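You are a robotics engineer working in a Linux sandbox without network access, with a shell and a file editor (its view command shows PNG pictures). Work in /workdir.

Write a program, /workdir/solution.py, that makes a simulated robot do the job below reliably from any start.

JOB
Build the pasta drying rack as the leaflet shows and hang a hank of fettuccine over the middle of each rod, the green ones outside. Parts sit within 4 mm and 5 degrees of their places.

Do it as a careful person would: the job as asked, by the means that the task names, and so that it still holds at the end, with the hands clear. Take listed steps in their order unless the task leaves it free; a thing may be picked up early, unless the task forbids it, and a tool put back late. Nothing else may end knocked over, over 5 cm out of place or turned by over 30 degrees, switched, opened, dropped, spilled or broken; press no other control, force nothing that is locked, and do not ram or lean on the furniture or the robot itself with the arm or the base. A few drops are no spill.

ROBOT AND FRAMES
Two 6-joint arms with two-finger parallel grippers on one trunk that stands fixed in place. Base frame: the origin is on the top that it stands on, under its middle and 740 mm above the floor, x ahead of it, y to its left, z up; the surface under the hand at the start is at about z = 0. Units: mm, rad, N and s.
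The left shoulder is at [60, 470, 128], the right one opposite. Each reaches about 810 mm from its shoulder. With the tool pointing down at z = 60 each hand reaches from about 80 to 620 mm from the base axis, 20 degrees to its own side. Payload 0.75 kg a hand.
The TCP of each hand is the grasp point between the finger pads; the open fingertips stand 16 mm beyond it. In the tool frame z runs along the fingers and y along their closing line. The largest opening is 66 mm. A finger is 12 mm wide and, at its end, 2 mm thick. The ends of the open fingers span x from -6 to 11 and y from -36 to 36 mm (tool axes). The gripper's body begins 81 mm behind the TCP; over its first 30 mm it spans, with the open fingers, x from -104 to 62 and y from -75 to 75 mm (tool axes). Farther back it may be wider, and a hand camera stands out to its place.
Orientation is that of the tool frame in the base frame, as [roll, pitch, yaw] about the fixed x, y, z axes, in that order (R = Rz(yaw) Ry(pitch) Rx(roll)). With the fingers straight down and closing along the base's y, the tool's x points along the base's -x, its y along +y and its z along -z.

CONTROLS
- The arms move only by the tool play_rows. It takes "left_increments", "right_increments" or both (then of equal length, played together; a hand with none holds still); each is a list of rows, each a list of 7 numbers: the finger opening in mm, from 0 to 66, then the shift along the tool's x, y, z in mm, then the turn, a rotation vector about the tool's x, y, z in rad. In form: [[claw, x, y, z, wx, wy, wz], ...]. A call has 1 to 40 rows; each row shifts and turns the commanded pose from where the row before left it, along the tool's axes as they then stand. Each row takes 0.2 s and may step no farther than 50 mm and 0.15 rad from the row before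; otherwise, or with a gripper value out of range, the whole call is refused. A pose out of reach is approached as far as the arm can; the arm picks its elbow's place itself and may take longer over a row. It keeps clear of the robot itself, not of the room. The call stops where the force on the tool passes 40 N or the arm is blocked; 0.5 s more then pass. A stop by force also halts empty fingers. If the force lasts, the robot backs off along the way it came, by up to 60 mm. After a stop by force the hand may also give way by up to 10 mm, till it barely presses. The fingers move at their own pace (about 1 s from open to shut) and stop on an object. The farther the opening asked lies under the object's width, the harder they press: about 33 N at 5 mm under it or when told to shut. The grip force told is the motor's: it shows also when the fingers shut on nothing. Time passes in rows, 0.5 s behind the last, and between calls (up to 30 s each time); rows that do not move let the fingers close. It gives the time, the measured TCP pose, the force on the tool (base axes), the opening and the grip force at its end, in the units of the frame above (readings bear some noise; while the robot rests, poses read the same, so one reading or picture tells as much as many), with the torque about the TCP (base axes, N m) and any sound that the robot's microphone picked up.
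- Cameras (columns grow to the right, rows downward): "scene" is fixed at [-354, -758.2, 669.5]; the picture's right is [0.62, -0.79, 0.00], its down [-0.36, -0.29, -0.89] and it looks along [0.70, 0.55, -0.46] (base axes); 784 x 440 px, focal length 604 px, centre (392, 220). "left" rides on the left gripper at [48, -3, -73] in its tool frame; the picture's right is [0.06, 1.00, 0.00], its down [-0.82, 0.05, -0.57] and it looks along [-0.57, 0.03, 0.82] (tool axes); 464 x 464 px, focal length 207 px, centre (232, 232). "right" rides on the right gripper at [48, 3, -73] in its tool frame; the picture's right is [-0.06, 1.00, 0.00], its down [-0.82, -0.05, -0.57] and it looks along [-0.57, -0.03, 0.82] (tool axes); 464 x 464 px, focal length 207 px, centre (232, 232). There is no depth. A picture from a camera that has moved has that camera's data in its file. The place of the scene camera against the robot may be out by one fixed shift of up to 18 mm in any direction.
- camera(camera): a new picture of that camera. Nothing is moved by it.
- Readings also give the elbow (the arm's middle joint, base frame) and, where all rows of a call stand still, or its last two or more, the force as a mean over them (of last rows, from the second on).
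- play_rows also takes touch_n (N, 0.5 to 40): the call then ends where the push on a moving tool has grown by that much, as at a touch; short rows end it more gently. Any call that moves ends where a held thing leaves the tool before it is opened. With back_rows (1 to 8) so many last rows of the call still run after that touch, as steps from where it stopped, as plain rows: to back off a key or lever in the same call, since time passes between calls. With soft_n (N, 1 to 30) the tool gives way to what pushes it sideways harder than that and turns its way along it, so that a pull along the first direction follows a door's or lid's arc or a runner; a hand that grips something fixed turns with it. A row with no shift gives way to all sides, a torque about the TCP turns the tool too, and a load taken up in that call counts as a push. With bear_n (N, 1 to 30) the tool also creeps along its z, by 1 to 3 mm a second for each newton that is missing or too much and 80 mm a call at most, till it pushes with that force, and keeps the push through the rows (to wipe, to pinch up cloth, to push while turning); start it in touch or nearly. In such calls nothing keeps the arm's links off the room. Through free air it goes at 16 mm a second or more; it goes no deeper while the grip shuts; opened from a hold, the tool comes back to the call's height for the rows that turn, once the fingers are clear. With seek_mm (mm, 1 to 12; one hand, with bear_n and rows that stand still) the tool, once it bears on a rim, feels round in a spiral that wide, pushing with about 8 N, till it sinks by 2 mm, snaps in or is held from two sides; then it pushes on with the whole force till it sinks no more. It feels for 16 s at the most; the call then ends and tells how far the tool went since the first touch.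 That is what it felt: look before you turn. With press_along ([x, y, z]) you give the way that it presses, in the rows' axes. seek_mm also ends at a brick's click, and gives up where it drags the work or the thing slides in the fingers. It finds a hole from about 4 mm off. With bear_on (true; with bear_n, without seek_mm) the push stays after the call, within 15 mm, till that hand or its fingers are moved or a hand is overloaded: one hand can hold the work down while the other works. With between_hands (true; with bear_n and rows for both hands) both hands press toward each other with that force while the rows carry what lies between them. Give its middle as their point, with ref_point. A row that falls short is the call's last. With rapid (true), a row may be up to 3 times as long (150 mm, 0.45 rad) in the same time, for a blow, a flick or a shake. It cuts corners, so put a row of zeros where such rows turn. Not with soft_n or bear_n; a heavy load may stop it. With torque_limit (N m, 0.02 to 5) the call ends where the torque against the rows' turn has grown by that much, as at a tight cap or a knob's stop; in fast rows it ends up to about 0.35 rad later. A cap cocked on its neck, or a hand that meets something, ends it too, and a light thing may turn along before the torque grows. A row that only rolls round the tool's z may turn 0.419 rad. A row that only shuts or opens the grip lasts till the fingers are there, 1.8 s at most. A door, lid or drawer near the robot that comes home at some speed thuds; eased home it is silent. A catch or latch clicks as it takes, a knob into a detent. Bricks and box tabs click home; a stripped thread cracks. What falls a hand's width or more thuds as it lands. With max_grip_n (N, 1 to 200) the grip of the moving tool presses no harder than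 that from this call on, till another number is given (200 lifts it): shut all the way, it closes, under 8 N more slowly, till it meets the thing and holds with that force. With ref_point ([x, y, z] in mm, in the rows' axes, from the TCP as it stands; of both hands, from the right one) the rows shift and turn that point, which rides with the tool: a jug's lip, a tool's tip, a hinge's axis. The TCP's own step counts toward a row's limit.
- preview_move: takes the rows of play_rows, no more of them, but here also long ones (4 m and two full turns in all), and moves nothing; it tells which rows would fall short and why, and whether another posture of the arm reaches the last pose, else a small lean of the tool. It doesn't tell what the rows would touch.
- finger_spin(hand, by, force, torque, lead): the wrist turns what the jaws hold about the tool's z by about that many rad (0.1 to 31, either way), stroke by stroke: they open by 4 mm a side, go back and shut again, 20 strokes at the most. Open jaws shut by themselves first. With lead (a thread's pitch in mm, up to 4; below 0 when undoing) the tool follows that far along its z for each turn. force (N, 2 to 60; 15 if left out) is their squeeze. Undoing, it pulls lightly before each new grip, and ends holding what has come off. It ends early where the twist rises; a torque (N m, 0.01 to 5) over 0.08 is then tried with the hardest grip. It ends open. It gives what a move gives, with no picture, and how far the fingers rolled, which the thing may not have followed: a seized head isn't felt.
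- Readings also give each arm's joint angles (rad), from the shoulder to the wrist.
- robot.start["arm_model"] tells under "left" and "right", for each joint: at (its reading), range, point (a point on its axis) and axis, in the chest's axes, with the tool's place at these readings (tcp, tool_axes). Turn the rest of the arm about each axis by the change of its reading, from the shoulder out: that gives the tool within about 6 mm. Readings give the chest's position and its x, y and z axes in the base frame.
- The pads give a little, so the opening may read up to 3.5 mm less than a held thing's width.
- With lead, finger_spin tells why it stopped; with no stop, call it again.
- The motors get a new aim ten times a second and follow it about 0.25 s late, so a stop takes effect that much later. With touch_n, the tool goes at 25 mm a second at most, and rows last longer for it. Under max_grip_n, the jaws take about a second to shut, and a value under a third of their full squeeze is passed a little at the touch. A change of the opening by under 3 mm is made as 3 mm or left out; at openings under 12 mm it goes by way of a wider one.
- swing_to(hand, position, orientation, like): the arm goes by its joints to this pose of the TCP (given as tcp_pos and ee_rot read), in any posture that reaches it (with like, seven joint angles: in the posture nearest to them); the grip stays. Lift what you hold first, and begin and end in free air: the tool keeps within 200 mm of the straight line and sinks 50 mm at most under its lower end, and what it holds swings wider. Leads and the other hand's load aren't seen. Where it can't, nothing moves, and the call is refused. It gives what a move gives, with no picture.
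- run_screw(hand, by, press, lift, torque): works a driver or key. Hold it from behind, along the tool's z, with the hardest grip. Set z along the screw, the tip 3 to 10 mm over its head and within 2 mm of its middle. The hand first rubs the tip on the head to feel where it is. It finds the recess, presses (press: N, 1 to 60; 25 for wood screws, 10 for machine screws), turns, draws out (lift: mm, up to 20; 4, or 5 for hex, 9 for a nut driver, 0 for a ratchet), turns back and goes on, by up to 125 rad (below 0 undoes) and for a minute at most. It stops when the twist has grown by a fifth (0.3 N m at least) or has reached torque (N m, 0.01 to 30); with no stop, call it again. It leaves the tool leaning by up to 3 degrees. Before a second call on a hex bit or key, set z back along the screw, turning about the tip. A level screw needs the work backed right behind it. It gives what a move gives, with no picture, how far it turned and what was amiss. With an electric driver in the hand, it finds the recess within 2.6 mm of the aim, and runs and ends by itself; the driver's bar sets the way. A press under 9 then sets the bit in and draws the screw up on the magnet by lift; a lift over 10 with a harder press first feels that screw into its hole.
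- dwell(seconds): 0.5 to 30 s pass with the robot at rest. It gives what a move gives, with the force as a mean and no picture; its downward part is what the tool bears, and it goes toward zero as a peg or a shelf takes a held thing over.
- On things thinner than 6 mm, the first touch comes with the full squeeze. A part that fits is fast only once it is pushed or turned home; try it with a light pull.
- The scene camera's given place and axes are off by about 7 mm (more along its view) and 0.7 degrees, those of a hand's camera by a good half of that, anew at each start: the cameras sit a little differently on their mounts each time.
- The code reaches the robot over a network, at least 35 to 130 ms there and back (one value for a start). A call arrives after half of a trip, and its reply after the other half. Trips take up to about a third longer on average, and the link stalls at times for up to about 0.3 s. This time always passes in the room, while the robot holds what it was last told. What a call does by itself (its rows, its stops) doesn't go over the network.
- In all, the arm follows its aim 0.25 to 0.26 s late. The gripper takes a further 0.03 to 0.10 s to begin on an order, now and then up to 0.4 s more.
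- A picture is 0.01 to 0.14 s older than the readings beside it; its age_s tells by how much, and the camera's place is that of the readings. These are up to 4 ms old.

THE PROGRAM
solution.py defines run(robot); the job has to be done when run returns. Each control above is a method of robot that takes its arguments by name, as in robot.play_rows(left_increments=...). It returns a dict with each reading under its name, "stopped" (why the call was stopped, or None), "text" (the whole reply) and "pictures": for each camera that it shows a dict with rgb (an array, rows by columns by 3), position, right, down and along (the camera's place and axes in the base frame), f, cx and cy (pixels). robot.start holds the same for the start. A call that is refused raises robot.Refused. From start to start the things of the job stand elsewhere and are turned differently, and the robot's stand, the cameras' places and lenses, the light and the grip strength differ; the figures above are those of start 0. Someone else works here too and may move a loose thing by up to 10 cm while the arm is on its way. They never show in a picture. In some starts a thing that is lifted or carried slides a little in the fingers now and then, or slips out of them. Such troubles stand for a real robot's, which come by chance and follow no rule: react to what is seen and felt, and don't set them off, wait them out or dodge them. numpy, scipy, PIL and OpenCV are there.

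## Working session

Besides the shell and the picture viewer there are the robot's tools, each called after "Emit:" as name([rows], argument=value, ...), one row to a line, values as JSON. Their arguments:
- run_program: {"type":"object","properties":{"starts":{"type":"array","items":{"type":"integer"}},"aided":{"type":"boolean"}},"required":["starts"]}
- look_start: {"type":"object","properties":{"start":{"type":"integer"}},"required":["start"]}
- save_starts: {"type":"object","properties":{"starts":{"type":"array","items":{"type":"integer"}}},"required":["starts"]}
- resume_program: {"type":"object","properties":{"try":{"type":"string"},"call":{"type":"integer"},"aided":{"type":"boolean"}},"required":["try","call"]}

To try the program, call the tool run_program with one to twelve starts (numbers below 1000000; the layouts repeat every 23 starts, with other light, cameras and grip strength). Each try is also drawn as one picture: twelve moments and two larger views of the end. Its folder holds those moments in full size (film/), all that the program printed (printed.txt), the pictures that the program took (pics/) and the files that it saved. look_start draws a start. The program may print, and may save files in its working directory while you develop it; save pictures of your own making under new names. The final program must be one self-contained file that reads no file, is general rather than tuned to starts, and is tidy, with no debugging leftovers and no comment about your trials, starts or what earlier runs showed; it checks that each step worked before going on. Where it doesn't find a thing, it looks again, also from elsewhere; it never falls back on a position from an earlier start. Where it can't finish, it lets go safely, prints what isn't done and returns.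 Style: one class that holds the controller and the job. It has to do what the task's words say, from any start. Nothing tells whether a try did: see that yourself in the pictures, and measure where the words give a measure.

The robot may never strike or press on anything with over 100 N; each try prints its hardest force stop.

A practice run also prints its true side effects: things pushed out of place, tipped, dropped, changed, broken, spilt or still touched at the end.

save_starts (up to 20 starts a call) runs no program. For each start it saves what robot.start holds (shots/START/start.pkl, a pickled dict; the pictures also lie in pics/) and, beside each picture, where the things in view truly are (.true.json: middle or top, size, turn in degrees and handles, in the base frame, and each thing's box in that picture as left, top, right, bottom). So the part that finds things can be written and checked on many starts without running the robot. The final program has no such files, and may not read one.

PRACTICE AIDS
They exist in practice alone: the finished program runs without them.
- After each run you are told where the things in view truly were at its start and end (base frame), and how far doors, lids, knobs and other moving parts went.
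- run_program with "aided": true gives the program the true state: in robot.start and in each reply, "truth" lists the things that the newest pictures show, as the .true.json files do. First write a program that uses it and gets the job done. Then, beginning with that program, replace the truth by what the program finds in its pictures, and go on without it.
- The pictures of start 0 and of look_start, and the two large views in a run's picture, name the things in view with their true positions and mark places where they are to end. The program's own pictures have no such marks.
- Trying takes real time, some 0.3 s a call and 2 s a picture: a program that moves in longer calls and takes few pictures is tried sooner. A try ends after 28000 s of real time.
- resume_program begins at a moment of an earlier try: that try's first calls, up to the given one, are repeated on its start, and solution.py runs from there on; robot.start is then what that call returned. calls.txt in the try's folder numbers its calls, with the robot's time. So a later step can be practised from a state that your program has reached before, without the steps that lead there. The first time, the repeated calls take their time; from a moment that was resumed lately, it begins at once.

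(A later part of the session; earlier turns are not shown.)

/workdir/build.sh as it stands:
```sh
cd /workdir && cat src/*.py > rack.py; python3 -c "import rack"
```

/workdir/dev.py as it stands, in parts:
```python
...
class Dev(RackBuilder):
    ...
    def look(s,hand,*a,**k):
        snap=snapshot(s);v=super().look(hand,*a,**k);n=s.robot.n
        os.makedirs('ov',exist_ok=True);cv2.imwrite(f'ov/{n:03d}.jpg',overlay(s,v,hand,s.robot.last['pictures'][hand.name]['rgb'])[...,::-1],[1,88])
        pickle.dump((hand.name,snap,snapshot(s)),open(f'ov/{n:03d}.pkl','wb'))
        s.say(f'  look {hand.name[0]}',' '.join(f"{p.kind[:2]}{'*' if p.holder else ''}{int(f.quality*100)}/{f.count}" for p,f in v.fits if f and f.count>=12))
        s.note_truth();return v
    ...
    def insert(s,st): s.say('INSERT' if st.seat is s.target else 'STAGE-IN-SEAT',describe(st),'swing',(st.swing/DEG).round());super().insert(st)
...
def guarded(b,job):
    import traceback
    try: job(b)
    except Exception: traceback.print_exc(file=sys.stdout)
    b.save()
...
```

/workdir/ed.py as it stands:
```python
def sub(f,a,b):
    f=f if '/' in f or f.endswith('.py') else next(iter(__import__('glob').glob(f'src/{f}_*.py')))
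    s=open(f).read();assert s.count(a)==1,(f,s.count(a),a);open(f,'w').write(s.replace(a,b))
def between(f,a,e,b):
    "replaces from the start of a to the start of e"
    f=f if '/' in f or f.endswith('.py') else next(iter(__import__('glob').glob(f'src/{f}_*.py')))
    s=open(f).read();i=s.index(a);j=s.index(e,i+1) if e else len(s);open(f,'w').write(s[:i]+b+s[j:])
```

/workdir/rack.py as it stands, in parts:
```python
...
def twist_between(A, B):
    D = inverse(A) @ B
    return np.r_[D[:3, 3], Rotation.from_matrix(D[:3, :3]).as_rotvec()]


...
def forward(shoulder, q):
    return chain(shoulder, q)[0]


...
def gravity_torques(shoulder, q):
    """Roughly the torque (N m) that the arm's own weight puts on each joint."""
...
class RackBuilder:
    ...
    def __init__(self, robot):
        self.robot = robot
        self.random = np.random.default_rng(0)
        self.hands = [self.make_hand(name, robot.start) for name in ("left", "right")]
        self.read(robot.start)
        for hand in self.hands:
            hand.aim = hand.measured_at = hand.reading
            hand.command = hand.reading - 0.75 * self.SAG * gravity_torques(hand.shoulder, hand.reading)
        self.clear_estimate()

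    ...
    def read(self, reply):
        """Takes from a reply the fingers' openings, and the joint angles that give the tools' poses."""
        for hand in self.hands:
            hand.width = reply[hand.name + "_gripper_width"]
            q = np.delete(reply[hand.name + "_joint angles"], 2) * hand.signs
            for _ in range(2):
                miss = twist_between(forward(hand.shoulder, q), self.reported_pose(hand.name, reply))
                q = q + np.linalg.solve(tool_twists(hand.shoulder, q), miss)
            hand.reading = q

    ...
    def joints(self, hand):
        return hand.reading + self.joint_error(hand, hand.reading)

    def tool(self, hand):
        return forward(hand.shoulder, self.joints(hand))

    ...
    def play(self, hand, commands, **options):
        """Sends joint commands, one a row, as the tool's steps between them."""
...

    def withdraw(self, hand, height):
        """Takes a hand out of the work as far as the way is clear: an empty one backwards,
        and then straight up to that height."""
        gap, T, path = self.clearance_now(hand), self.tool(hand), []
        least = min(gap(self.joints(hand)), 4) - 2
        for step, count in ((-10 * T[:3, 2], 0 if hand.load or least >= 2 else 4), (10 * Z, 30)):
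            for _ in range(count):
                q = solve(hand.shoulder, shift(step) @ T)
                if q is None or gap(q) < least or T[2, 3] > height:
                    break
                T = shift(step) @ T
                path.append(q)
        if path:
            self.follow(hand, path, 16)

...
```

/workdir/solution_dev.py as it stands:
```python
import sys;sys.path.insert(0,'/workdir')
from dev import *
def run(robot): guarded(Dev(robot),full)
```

```bash
cd /workdir && python3 - <<'E'
from ed import *
sub('d','''    def withdraw(self, hand, height):''','''    def bend_elbow(self, hand):
        """A nearly straight elbow might fold the wrong way in rows, so that arm is raised by its joints."""
        if hand.reading[2] < 0.4:
            q = hand.reading + [0, -0.6, 0.75, 0, -0.15, 0]
            T = forward(hand.shoulder, q)
            self.read(self.robot.swing_to(hand=hand.name, position=T[:3, 3].tolist(),
                                          orientation=Rotation.from_matrix(T[:3, :3]).as_euler("xyz").tolist(),
                                          like=np.insert(q * hand.signs, 2, 0).tolist()))
            hand.command, hand.aim = q, hand.reading

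    def withdraw(self, hand, height):''')
sub('e','''        for hand in self.hands:
            self.look(hand, calibrate=True)
        fences''','''        for hand in self.hands:
            self.bend_elbow(hand)
            self.look(hand, calibrate=True)
        fences''')
E
sh build.sh; cat > solution.py <<'E'
import sys;sys.path.insert(0,'/workdir')
from dev import *
def job(b):
    h=b.hands[0];print(h.reading,b.tool(h)[:3,3]);b.bend_elbow(h);print(b.robot.last['text'][:900] if b.robot.n else '')
    print('reading-command',(h.reading-h.command)*1000,'sag',b.SAG*gravity_torques(h.shoulder,h.reading)*1000)
    b.play(h,[h.command]*2);print('after still rows',(h.reading-h.command)*1000)
    for k in range(2):
        b.play(h,[h.command+.01*(i+1)*np.array([-3,-1,1,0,-1,0]) for i in range(8)]);print('after move',(h.reading-h.command)*1000,'sag',b.SAG*gravity_torques(h.shoulder,h.reading)*1000)
def run(robot): guarded(Dev(robot),job)
E
```

```text
(no output)
```

Emit:
run_program(starts=[414,335,207])

```text
start 414: the program ran to its end; ended at 6 s after 4 calls; force stops 0; side effects: none; picture: runs/048_start414/film.png
truly, at the start (base frame, mm): drying rack base middle [363.0, -72.0, 12.0], turned 164.0 degrees; rack post middle [425.0, 217.0, 101.0], turned -91.0 degrees; notched arm middle [333.0, -289.0, 17.0], turned -95.0 degrees; rack post middle [424.0, 122.0, 101.0], turned -91.0 degrees; notched arm middle [327.0, -349.0, 17.0], turned -95.0 degrees; drying rod middle [238.0, 199.0, 22.0], turned -91.0 degrees; spinach fettuccine hank middle [229.0, -428.0, 59.0], turned -95.0 degrees; drying rod middle [281.0, 198.0, 22.0], turned -91.0 degrees; egg fettuccine hank middle [289.0, -434.0, 59.0], turned -95.0 degrees;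 drying rod middle [324.0, 198.0, 22.0], turned -91.0 degrees; egg fettuccine hank middle [408.0, -445.0, 59.0], turned -95.0 degrees; drying rod middle [367.0, 197.0, 22.0], turned -91.0 degrees; spinach fettuccine hank middle [349.0, -439.0, 59.0], turned -95.0 degrees; pasta tray middle [324.0, -377.0, 12.0], turned -95.0 degrees; rod tray middle [333.0, 198.0, 11.0], turned -91.0 degrees; leaflet middle [616.0, -462.0, 133.0], turned -89.0 degrees
truly, at the end (base frame, mm): drying rack base middle [363.0, -72.0, 12.0], turned 164.0 degrees; rack post middle [425.0, 217.0, 101.0], turned -91.0 degrees; notched arm middle [333.0, -289.0, 17.0], turned -95.0 degrees; rack post middle [424.0, 122.0, 101.0], turned -91.0 degrees; notched arm middle [327.0, -349.0, 17.0], turned -95.0 degrees; drying rod middle [238.0, 199.0, 22.0], turned -91.0 degrees; spinach fettuccine hank middle [229.0, -428.0, 59.0], turned -95.0 degrees; drying rod middle [281.0, 198.0, 22.0], turned -91.0 degrees; egg fettuccine hank middle [289.0, -434.0, 59.0], turned -95.0 degrees; drying rod middle [324.0, 198.0, 22.0], turned -91.0 degrees; egg fettuccine hank middle [408.0, -445.0, 59.0], turned -95.0 degrees; drying rod middle [367.0, 197.0, 22.0], turned -91.0 degrees; spinach fettuccine hank middle [349.0, -439.0, 59.0], turned -95.0 degrees; pasta tray middle [324.0, -377.0, 12.0], turned -95.0 degrees; leaflet middle [616.0, -462.0, 133.0], turned -89.0 degrees; rod tray middle [333.0, 198.0, 11.0], turned -91.0 degrees
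[-0.98  1.15 -0.33 -0.    2.37 -0.98] [342.31  46.88 199.11]
time: 1.2
left_tcp_pos: [314.9, 85.1, 305.7]
left_ee_rot: [3.12, -0.014, 3.137]
left_ft_force: [2.5, -3.3, -9.3]
left_torque: [-3.15, -2.02, 0.0]
left_gripper_width: 66.0
left_gripper_force: 0.2
left_joint angles: [0.986, 0.559, 0.0, 0.471, 0.0, 2.136, 0.979]
left_elbow: [176.1, 295.0, 351.0]
right_tcp_pos: [386.8, -285.9, 228.2]
right_ee_rot: [-3.134, -0.014, -3.14]
right_ft_force: [-1.7, -0.6, -1.4]
right_torque: [-0.02, -0.09, -0.03]
right_gripper_width: 66.0
right_gripper_force: 0.0
right_joint angles: [0.513, 0.063, 0.0, 1.494, 0.002, 1.602, 0.511]
right_elbow: [127.8, -432.0, 423.9]
chest position: [-0.1, -0.1, 127.8]
chest axes: [[1.0, 0.0, 0.0], [0.0, 1.0, 0.0], [0.0, 0.0, 1.0]]
reading-command [ -3.71   6.2   47.92   0.93 -77.69  -2.65] sag [ 0.   16.72  8.29 -0.   -0.03  0.  ]
after still rows [ -4.03   3.81  58.61   1.3  -80.17  -1.7 ]
after move [  2.36   8.41  51.49  -2.35 -25.65  -3.42] sag [ 0.   15.95  8.36  0.02 -0.    0.  ]
Traceback (most recent call last):
  File "/workdir/dev.py", line 117, in guarded
    try: job(b)
         ~~~^^^
  File "solution.py", line 8, in job
    b.play(h,[h.command+.01*(i+1)*np.array([-3,-1,1,0,-1,0]) for i in range(8)]);print('after move',(h.reading-h.command)*1000,'sag',b.SAG*gravity_torques(h.shoulder,h.reading)*1000)
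    ~~~~~~^^^^^^^^^^^^^^^^^^^^^^^^^^^^^^^^^^^^^^^^^^^^^^^^^^^^^^^^^^^^^^^^^^^^^^
  File "/workdir/rack.py", line 1424, in play
    raise Trouble(f"the {hand.name} arm was stopped: {reply['stopped'] or 'out of reach'}")
rack.Trouble: the left arm was stopped: out of reach

start 335: the program ran to its end; ended at 6 s after 4 calls; force stops 0; side effects: none; picture: runs/048_start335/film.png
truly, at the start (base frame, mm): drying rack base middle [367.0, -35.0, 12.0], turned -16.0 degrees; rack post middle [415.0, 278.0, 101.0], turned -85.0 degrees; notched arm middle [325.0, -247.0, 17.0], turned -90.0 degrees; rack post middle [423.0, 183.0, 101.0], turned -85.0 degrees; notched arm middle [325.0, -307.0, 17.0], turned -90.0 degrees; drying rod middle [230.0, 242.0, 22.0], turned -85.0 degrees; spinach fettuccine hank middle [235.0, -395.0, 59.0], turned -90.0 degrees; drying rod middle [273.0, 245.0, 22.0], turned -85.0 degrees; egg fettuccine hank middle [295.0, -395.0, 59.0], turned -90.0 degrees; drying rod middle [316.0, 249.0, 22.0], turned -85.0 degrees; egg fettuccine hank middle [493.0, -396.0, 39.0], turned -90.0 degrees; drying rod middle [359.0, 253.0, 22.0], turned -85.0 degrees; spinach fettuccine hank middle [355.0, -395.0, 59.0], turned -90.0 degrees; pasta tray middle [325.0, -335.0, 12.0], turned -90.0 degrees; leaflet middle [610.0, -380.0, 133.0], turned -90.0 degrees; rod tray middle [325.0, 250.0, 11.0], turned -85.0 degrees
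truly, at the end (base frame, mm): drying rack base middle [367.0, -35.0, 12.0], turned -16.0 degrees; rack post middle [415.0, 278.0, 101.0], turned -85.0 degrees; notched arm middle [325.0, -247.0, 17.0], turned -90.0 degrees; rack post middle [423.0, 183.0, 101.0], turned -85.0 degrees; notched arm middle [325.0, -307.0, 17.0], turned -90.0 degrees; drying rod middle [230.0, 242.0, 22.0], turned -85.0 degrees; spinach fettuccine hank middle [235.0, -395.0, 59.0], turned -90.0 degrees; drying rod middle [273.0, 245.0, 22.0], turned -85.0 degrees; egg fettuccine hank middle [295.0, -395.0, 59.0], turned -90.0 degrees; drying rod middle [316.0, 249.0, 22.0], turned -85.0 degrees; egg fettuccine hank middle [493.0, -396.0, 39.0], turned -90.0 degrees; drying rod middle [359.0, 253.0, 22.0], turned -85.0 degrees; spinach fettuccine hank middle [355.0, -395.0, 59.0], turned -90.0 degrees; pasta tray middle [325.0, -335.0, 12.0], turned -90.0 degrees; leaflet middle [610.0, -380.0, 133.0], turned -90.0 degrees; rod tray middle [325.0, 250.0, 11.0], turned -85.0 degrees
[-1.09  0.72  0.3  -0.    2.14 -1.09] [286.91  28.88 270.3 ]
time: 1.7
left_tcp_pos: [229.9, 137.0, 326.2]
left_ee_rot: [3.105, -0.019, 3.133]
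left_ft_force: [4.8, -9.5, 7.7]
left_torque: [0.16, 0.18, -0.02]
left_gripper_width: 66.0
left_gripper_force: 0.1
left_joint angles: [1.098, 0.148, 0.0, 1.049, 0.002, 1.988, 1.089]
left_elbow: [107.0, 378.1, 416.1]
right_tcp_pos: [355.1, -218.5, 228.2]
right_ee_rot: [-3.131, -0.012, -3.136]
right_ft_force: [-1.2, -0.9, -0.2]
right_torque: [0.05, -0.04, -0.04]
right_gripper_width: 66.0
right_gripper_force: 0.0
right_joint angles: [0.705, 0.106, 0.0, 1.438, 0.0, 1.614, 0.7]
right_elbow: [128.9, -411.1, 419.9]
chest position: [-0.0, -0.1, 128.1]
chest axes: [[1.0, 0.0, 0.0], [0.0, 1.0, 0.0], [0.0, 0.0, 1.0]]
reading-command [-4.   23.35  1.16  2.05  0.51 -0.64] sag [ 0.   12.35  8.99 -0.   -0.06  0.  ]
after still rows [-2.59 22.01  4.44  0.18 -0.51  0.09]
after move [  2.33  30.82 -10.5   -0.51   8.98   2.66] sag [ 0.   11.5   9.13  0.02  0.05  0.  ]
Traceback (most recent call last):
  File "/workdir/dev.py", line 117, in guarded
    try: job(b)
         ~~~^^^
  File "solution.py", line 8, in job
    b.play(h,[h.command+.01*(i+1)*np.array([-3,-1,1,0,-1,0]) for i in range(8)]);print('after move',(h.reading-h.command)*1000,'sag',b.SAG*gravity_torques(h.shoulder,h.reading)*1000)
    ~~~~~~^^^^^^^^^^^^^^^^^^^^^^^^^^^^^^^^^^^^^^^^^^^^^^^^^^^^^^^^^^^^^^^^^^^^^^
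  File "/workdir/rack.py", line 1424, in play
    raise Trouble(f"the {hand.name} arm was stopped: {reply['stopped'] or 'out of reach'}")
rack.Trouble: the left arm was stopped: out of reach

start 207: the program ran to its end; ended at 7 s after 4 calls; force stops 0; side effects: none; picture: runs/048_start207/film.png
truly, at the start (base frame, mm): drying rack base middle [363.0, -72.0, 12.0], turned 164.0 degrees; rack post middle [425.0, 217.0, 101.0], turned -91.0 degrees; notched arm middle [333.0, -289.0, 17.0], turned -95.0 degrees; rack post middle [424.0, 122.0, 101.0], turned -91.0 degrees; notched arm middle [327.0, -349.0, 17.0], turned -95.0 degrees; drying rod middle [238.0, 199.0, 22.0], turned -91.0 degrees; spinach fettuccine hank middle [230.0, -428.0, 59.0], turned -95.0 degrees; drying rod middle [281.0, 198.0, 22.0], turned -91.0 degrees; egg fettuccine hank middle [289.0, -434.0, 59.0], turned -95.0 degrees; drying rod middle [324.0, 198.0, 22.0], turned -91.0 degrees; egg fettuccine hank middle [409.0, -445.0, 59.0], turned -95.0 degrees; drying rod middle [367.0, 197.0, 22.0], turned -91.0 degrees; spinach fettuccine hank middle [349.0, -439.0, 59.0], turned -95.0 degrees; rod tray middle [333.0, 198.0, 11.0], turned -91.0 degrees; pasta tray middle [325.0, -377.0, 12.0], turned -95.0 degrees; leaflet middle [616.0, -461.0, 133.0], turned -89.0 degrees
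truly, at the end (base frame, mm): drying rack base middle [363.0, -72.0, 12.0], turned 164.0 degrees; rack post middle [425.0, 217.0, 101.0], turned -91.0 degrees; notched arm middle [333.0, -289.0, 17.0], turned -95.0 degrees; rack post middle [424.0, 122.0, 101.0], turned -91.0 degrees; notched arm middle [327.0, -349.0, 17.0], turned -95.0 degrees; drying rod middle [238.0, 199.0, 22.0], turned -91.0 degrees; spinach fettuccine hank middle [230.0, -428.0, 59.0], turned -95.0 degrees; drying rod middle [281.0, 198.0, 22.0], turned -91.0 degrees; egg fettuccine hank middle [289.0, -434.0, 59.0], turned -95.0 degrees; drying rod middle [324.0, 198.0, 22.0], turned -91.0 degrees; egg fettuccine hank middle [409.0, -445.0, 59.0], turned -95.0 degrees; drying rod middle [367.0, 197.0, 22.0], turned -91.0 degrees; spinach fettuccine hank middle [349.0, -439.0, 59.0], turned -95.0 degrees; pasta tray middle [325.0, -377.0, 12.0], turned -95.0 degrees; rod tray middle [333.0, 198.0, 11.0], turned -91.0 degrees; leaflet middle [616.0, -461.0, 133.0], turned -89.0 degrees
[-0.98  0.76  0.4   0.    2.   -0.97] [350.71  38.08 226.5 ]
time: 1.7
left_tcp_pos: [280.8, 140.3, 282.7]
left_ee_rot: [3.101, -0.028, 3.138]
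left_ft_force: [6.4, -9.7, 6.3]
left_torque: [0.12, 0.19, 0.0]
left_gripper_width: 66.0
left_gripper_force: 0.1
left_joint angles: [0.981, 0.19, 0.0, 1.143, 0.002, 1.859, 0.976]
left_elbow: [124.1, 374.0, 411.1]
right_tcp_pos: [314.6, -323.7, 326.7]
right_ee_rot: [-3.138, -0.012, -3.141]
right_ft_force: [2.1, 1.4, 2.3]
right_torque: [-0.15, 0.1, 0.0]
right_gripper_width: 66.0
right_gripper_force: 0.0
right_joint angles: [0.52, -0.161, 0.0, 1.417, 0.003, 1.899, 0.52]
right_elbow: [69.1, -465.2, 434.1]
chest position: [-0.0, 0.1, 128.1]
chest axes: [[1.0, 0.0, 0.0], [0.0, 1.0, 0.0], [0.0, 0.0, 1.0]]
reading-command [-2.05 31.77 -3.67 -0.7   4.9  -1.75] sag [ 0.   13.25  9.37  0.   -0.07  0.  ]
after still rows [-1.82 29.99 -2.22 -0.58  5.23  0.51]
after move [ 3.65 25.35  4.23 -0.01  4.22  2.76] sag [ 0.   12.25  9.54 -0.    0.04  0.  ]
Traceback (most recent call last):
  File "/workdir/dev.py", line 117, in guarded
    try: job(b)
         ~~~^^^
  File "solution.py", line 8, in job
    b.play(h,[h.command+.01*(i+1)*np.array([-3,-1,1,0,-1,0]) for i in range(8)]);print('after move',(h.reading-h.command)*1000,'sag',b.SAG*gravity_torques(h.shoulder,h.reading)*1000)
    ~~~~~~^^^^^^^^^^^^^^^^^^^^^^^^^^^^^^^^^^^^^^^^^^^^^^^^^^^^^^^^^^^^^^^^^^^^^^
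  File "/workdir/rack.py", line 1424, in play
    raise Trouble(f"the {hand.name} arm was stopped: {reply['stopped'] or 'out of reach'}")
rack.Trouble: the left arm was stopped: out of reach
```

```bash
cd /workdir && python3 - <<'E'
from ed import *
sub('d','''        """Takes from a reply the fingers' openings, and the joint angles that give the tools' poses."""''','''        """Takes from a reply the fingers' openings, and the joint angles that give the tools' poses.
        A pose tells little of the joints of a stretched arm, so those are taken as they read."""''')
sub('d','''            for _ in range(2):
                miss = twist_between(forward''','''            for _ in range(2 if q[2] > 0.3 else 0):
                miss = twist_between(forward''')
E
sh build.sh; cp solution_dev.py solution.py; grep -n -E "FIND|found|TROUBLE|recognise rod" runs/047_start414/log.txt | cut -c1-160 | tail -8;  grep -n -B8 -A14 "TROUBLE" runs/047_start415/log.txt | cut -c1-170;  grep -n -E "ADJUST|INSPECT|END" runs/047_start415/log.txt | tail -12 | cut -c1-330
```

```text
19:24   recognise rod 0 True 1.30/0.80 (275,193,20 y-86 t5)
20:24   recognise rod 0 True 1.33/0.83 (317,196,26 y-86 t2)
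21:24   recognise rod 0 True 1.32/0.82 (360,198,27 y-87 t7)
24:24   recognise rod tray 0 True 1.34/0.84 (329,197,13 y-86 t2)
116:132 FIND rod (343,195,24 y-85 t9)
120:139   recognise rod 130 True 1.18/0.78 (357,199,23 y-90 t5)
123:143   recognise rod 15 True 1.33/0.83 (357,200,25 y-90 t7)
124:143 found (357,200,25 y-90 t2)
71-78   look l ba92/59 pa98/22 ba75/16 po*92/114
72-79   look r ba91/179 ro83/16 ro89/15 ro76/28 po*98/110 po82/40
73-82   look l ba98/75 pa100/26 ba89/30 ba75/21 po90/114 ye93/14
74-83   look r ba92/175 ro84/16 ro81/15 ro80/28 po97/120 po76/39
75-83 END [ 0.5  0.5  0.1  0.   0.  -0.1] (384,-14,101 y-8 t0)
76-83 PICK post l w22 l30 c0.3+0.0 at [416. 172. 101.] t 217.7 cpu 88
77-85   look l ba97/19 ro94/36 po88/104
78-87   look l ba100/17 ro99/40 po87/126
79:92 TROUBLE the post is not seen as it was in the fingers
80-95 INSERT l w22 l31 c0.3+0.0 at [196.  11. 101.] swing [0. 0.]
81-97   look l ba96/58 pa100/30 ba88/50 ba94/20 po*92/116
82-99   look r ba95/59 ro87/14 ro74/47 ro83/48 po*96/141
83-100   at [ 0.  -3.1 33.9] miss [ 2.3 -0.8  2. ] F [ 1. -4.  2.]
84-101   look l ba97/37 pa100/15 ba84/52 po*87/117
85-102   look r ba93/51 ro86/14 ro64/46 ro82/47 po*97/146
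86-103   at [-2.5 -0.9 25.5] miss [ 0.1  1.7 -1.4] F [ 1. -0.  3.]
87-104   at [-2.7 -3.6 25.3] miss [-0.2 -1.1 -0.8] F [-2.  2. -0.]
88-105   at [-2.1 -5.8 20.7] miss [ 0.1 -3.7  3.4] F [ 3. -4.  8.]
89-106   at [-1.4 -2.1 20.3] miss [-5.3 -5.9  3.4] F [ 2. -9.  3.]
90-107   at [-0.3 -1.7 20.2] miss [-3.4 -4.8  6.9] F [-3.  7.  4.]
91-108   at [ 0.3 -5.7 20.4] miss [-0.8 -6.7  9.4] F [-4.  7.  6.]
92-109   at [ 2.4 -1.5 31.6] miss [-0.1  1.  -0.3] F [ 5. -9.  1.]
93-110   look l ba91/47 pa92/22 ba85/48 ba93/26 po*82/117
328:410 END [ 2.1  0.1 -0.2 -0.4  0.1 -0.3] (303,78,143 y-8 t1)
331:415 ADJUST [ 2.4 -0.  -0.6 -0.   0.1 -0.1]
349:438 END [-3.  -1.7  0.2 -0.1  1.4  1.5] (297,77,143 y-6 t1)
350:438 INSPECT [-3.  -1.7  0.2 -0.1  1.4  1.5]
378:473 END [-0.7 -0.3 -1.6  1.2 -0.9 -2.2] (279,-81,142 y-11 t1)
381:478 ADJUST [-7.  -2.   0.8  0.2  0.1 -0.6]
398:500 END [ 1.9 -1.4 -0.2 -1.  -0.2 -0. ] (302,77,143 y-8 t1)
399:500 INSPECT [-0.3  0.3  0.3 -0.  -0.2 -0.1] [-0.4  0.4  0.3  1.9 -0.1  0. ] [ 2.  -0.1  0.4 -0.1  0.2  0.5] [-1.8  0.2  0.4  0.3  0.1  0.1] [-0.6  0.4  0.1 -0.2 -0.   0.5] [-1.3  0.3 -0.7  0.7 -0.   0.6] [-0.1 -0.2 -0.7 -0.2  0.1 -0.7] [ 1.9 -1.4 -0.2 -1.  -0.2 -0. ]
402:505 ADJUST [ 1.5 -1.3 -0.4 -1.  -0.1 -0.1]
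418:526 END [ 0.3 -1.2 -0.1 -1.   0.1  0.1] (300,77,144 y-8 t1)
419:526 INSPECT [-0.8 -0.1  0.4  1.4  1.  -0.2] [-0.3  0.3 -0.8  1.1  1.  -0.2] [-1.5  0.2 -0.1 -0.3  0.9  0.7] [-2.3  0.3  0.1  0.5 -0.1  0. ] [ 0.5 -0.6  1.7 -0.8 -1.2  0.2] [ 1.1 -0.6 -0.3  0.1 -1.   0.8] [ 1.1  0.2 -0.   0.4 -0.7 -1.4] [ 0.3 -1.2 -0.1 -1.   0.1  0.1]
422:531 INSPECT [-0.6  0.1  0.5  1.6  0.   0.1] [-0.6  0.2  0.2  1.   0.  -0. ] [ 1.8 -0.1  0.2  1.1 -0.  -0. ] [-1.9  0.1  0.4  0.5  0.1  0.1] [-0.3 -0.7  0.3 -0.5 -0.1  0. ] [-1.3 -0.4 -0.4  0.2  0.2  1.4] [-0.1 -0.4 -0.3  0.2  0.1 -1.3] [-0.  -1.2 -0.  -0.9  0.2 -0. ]
```

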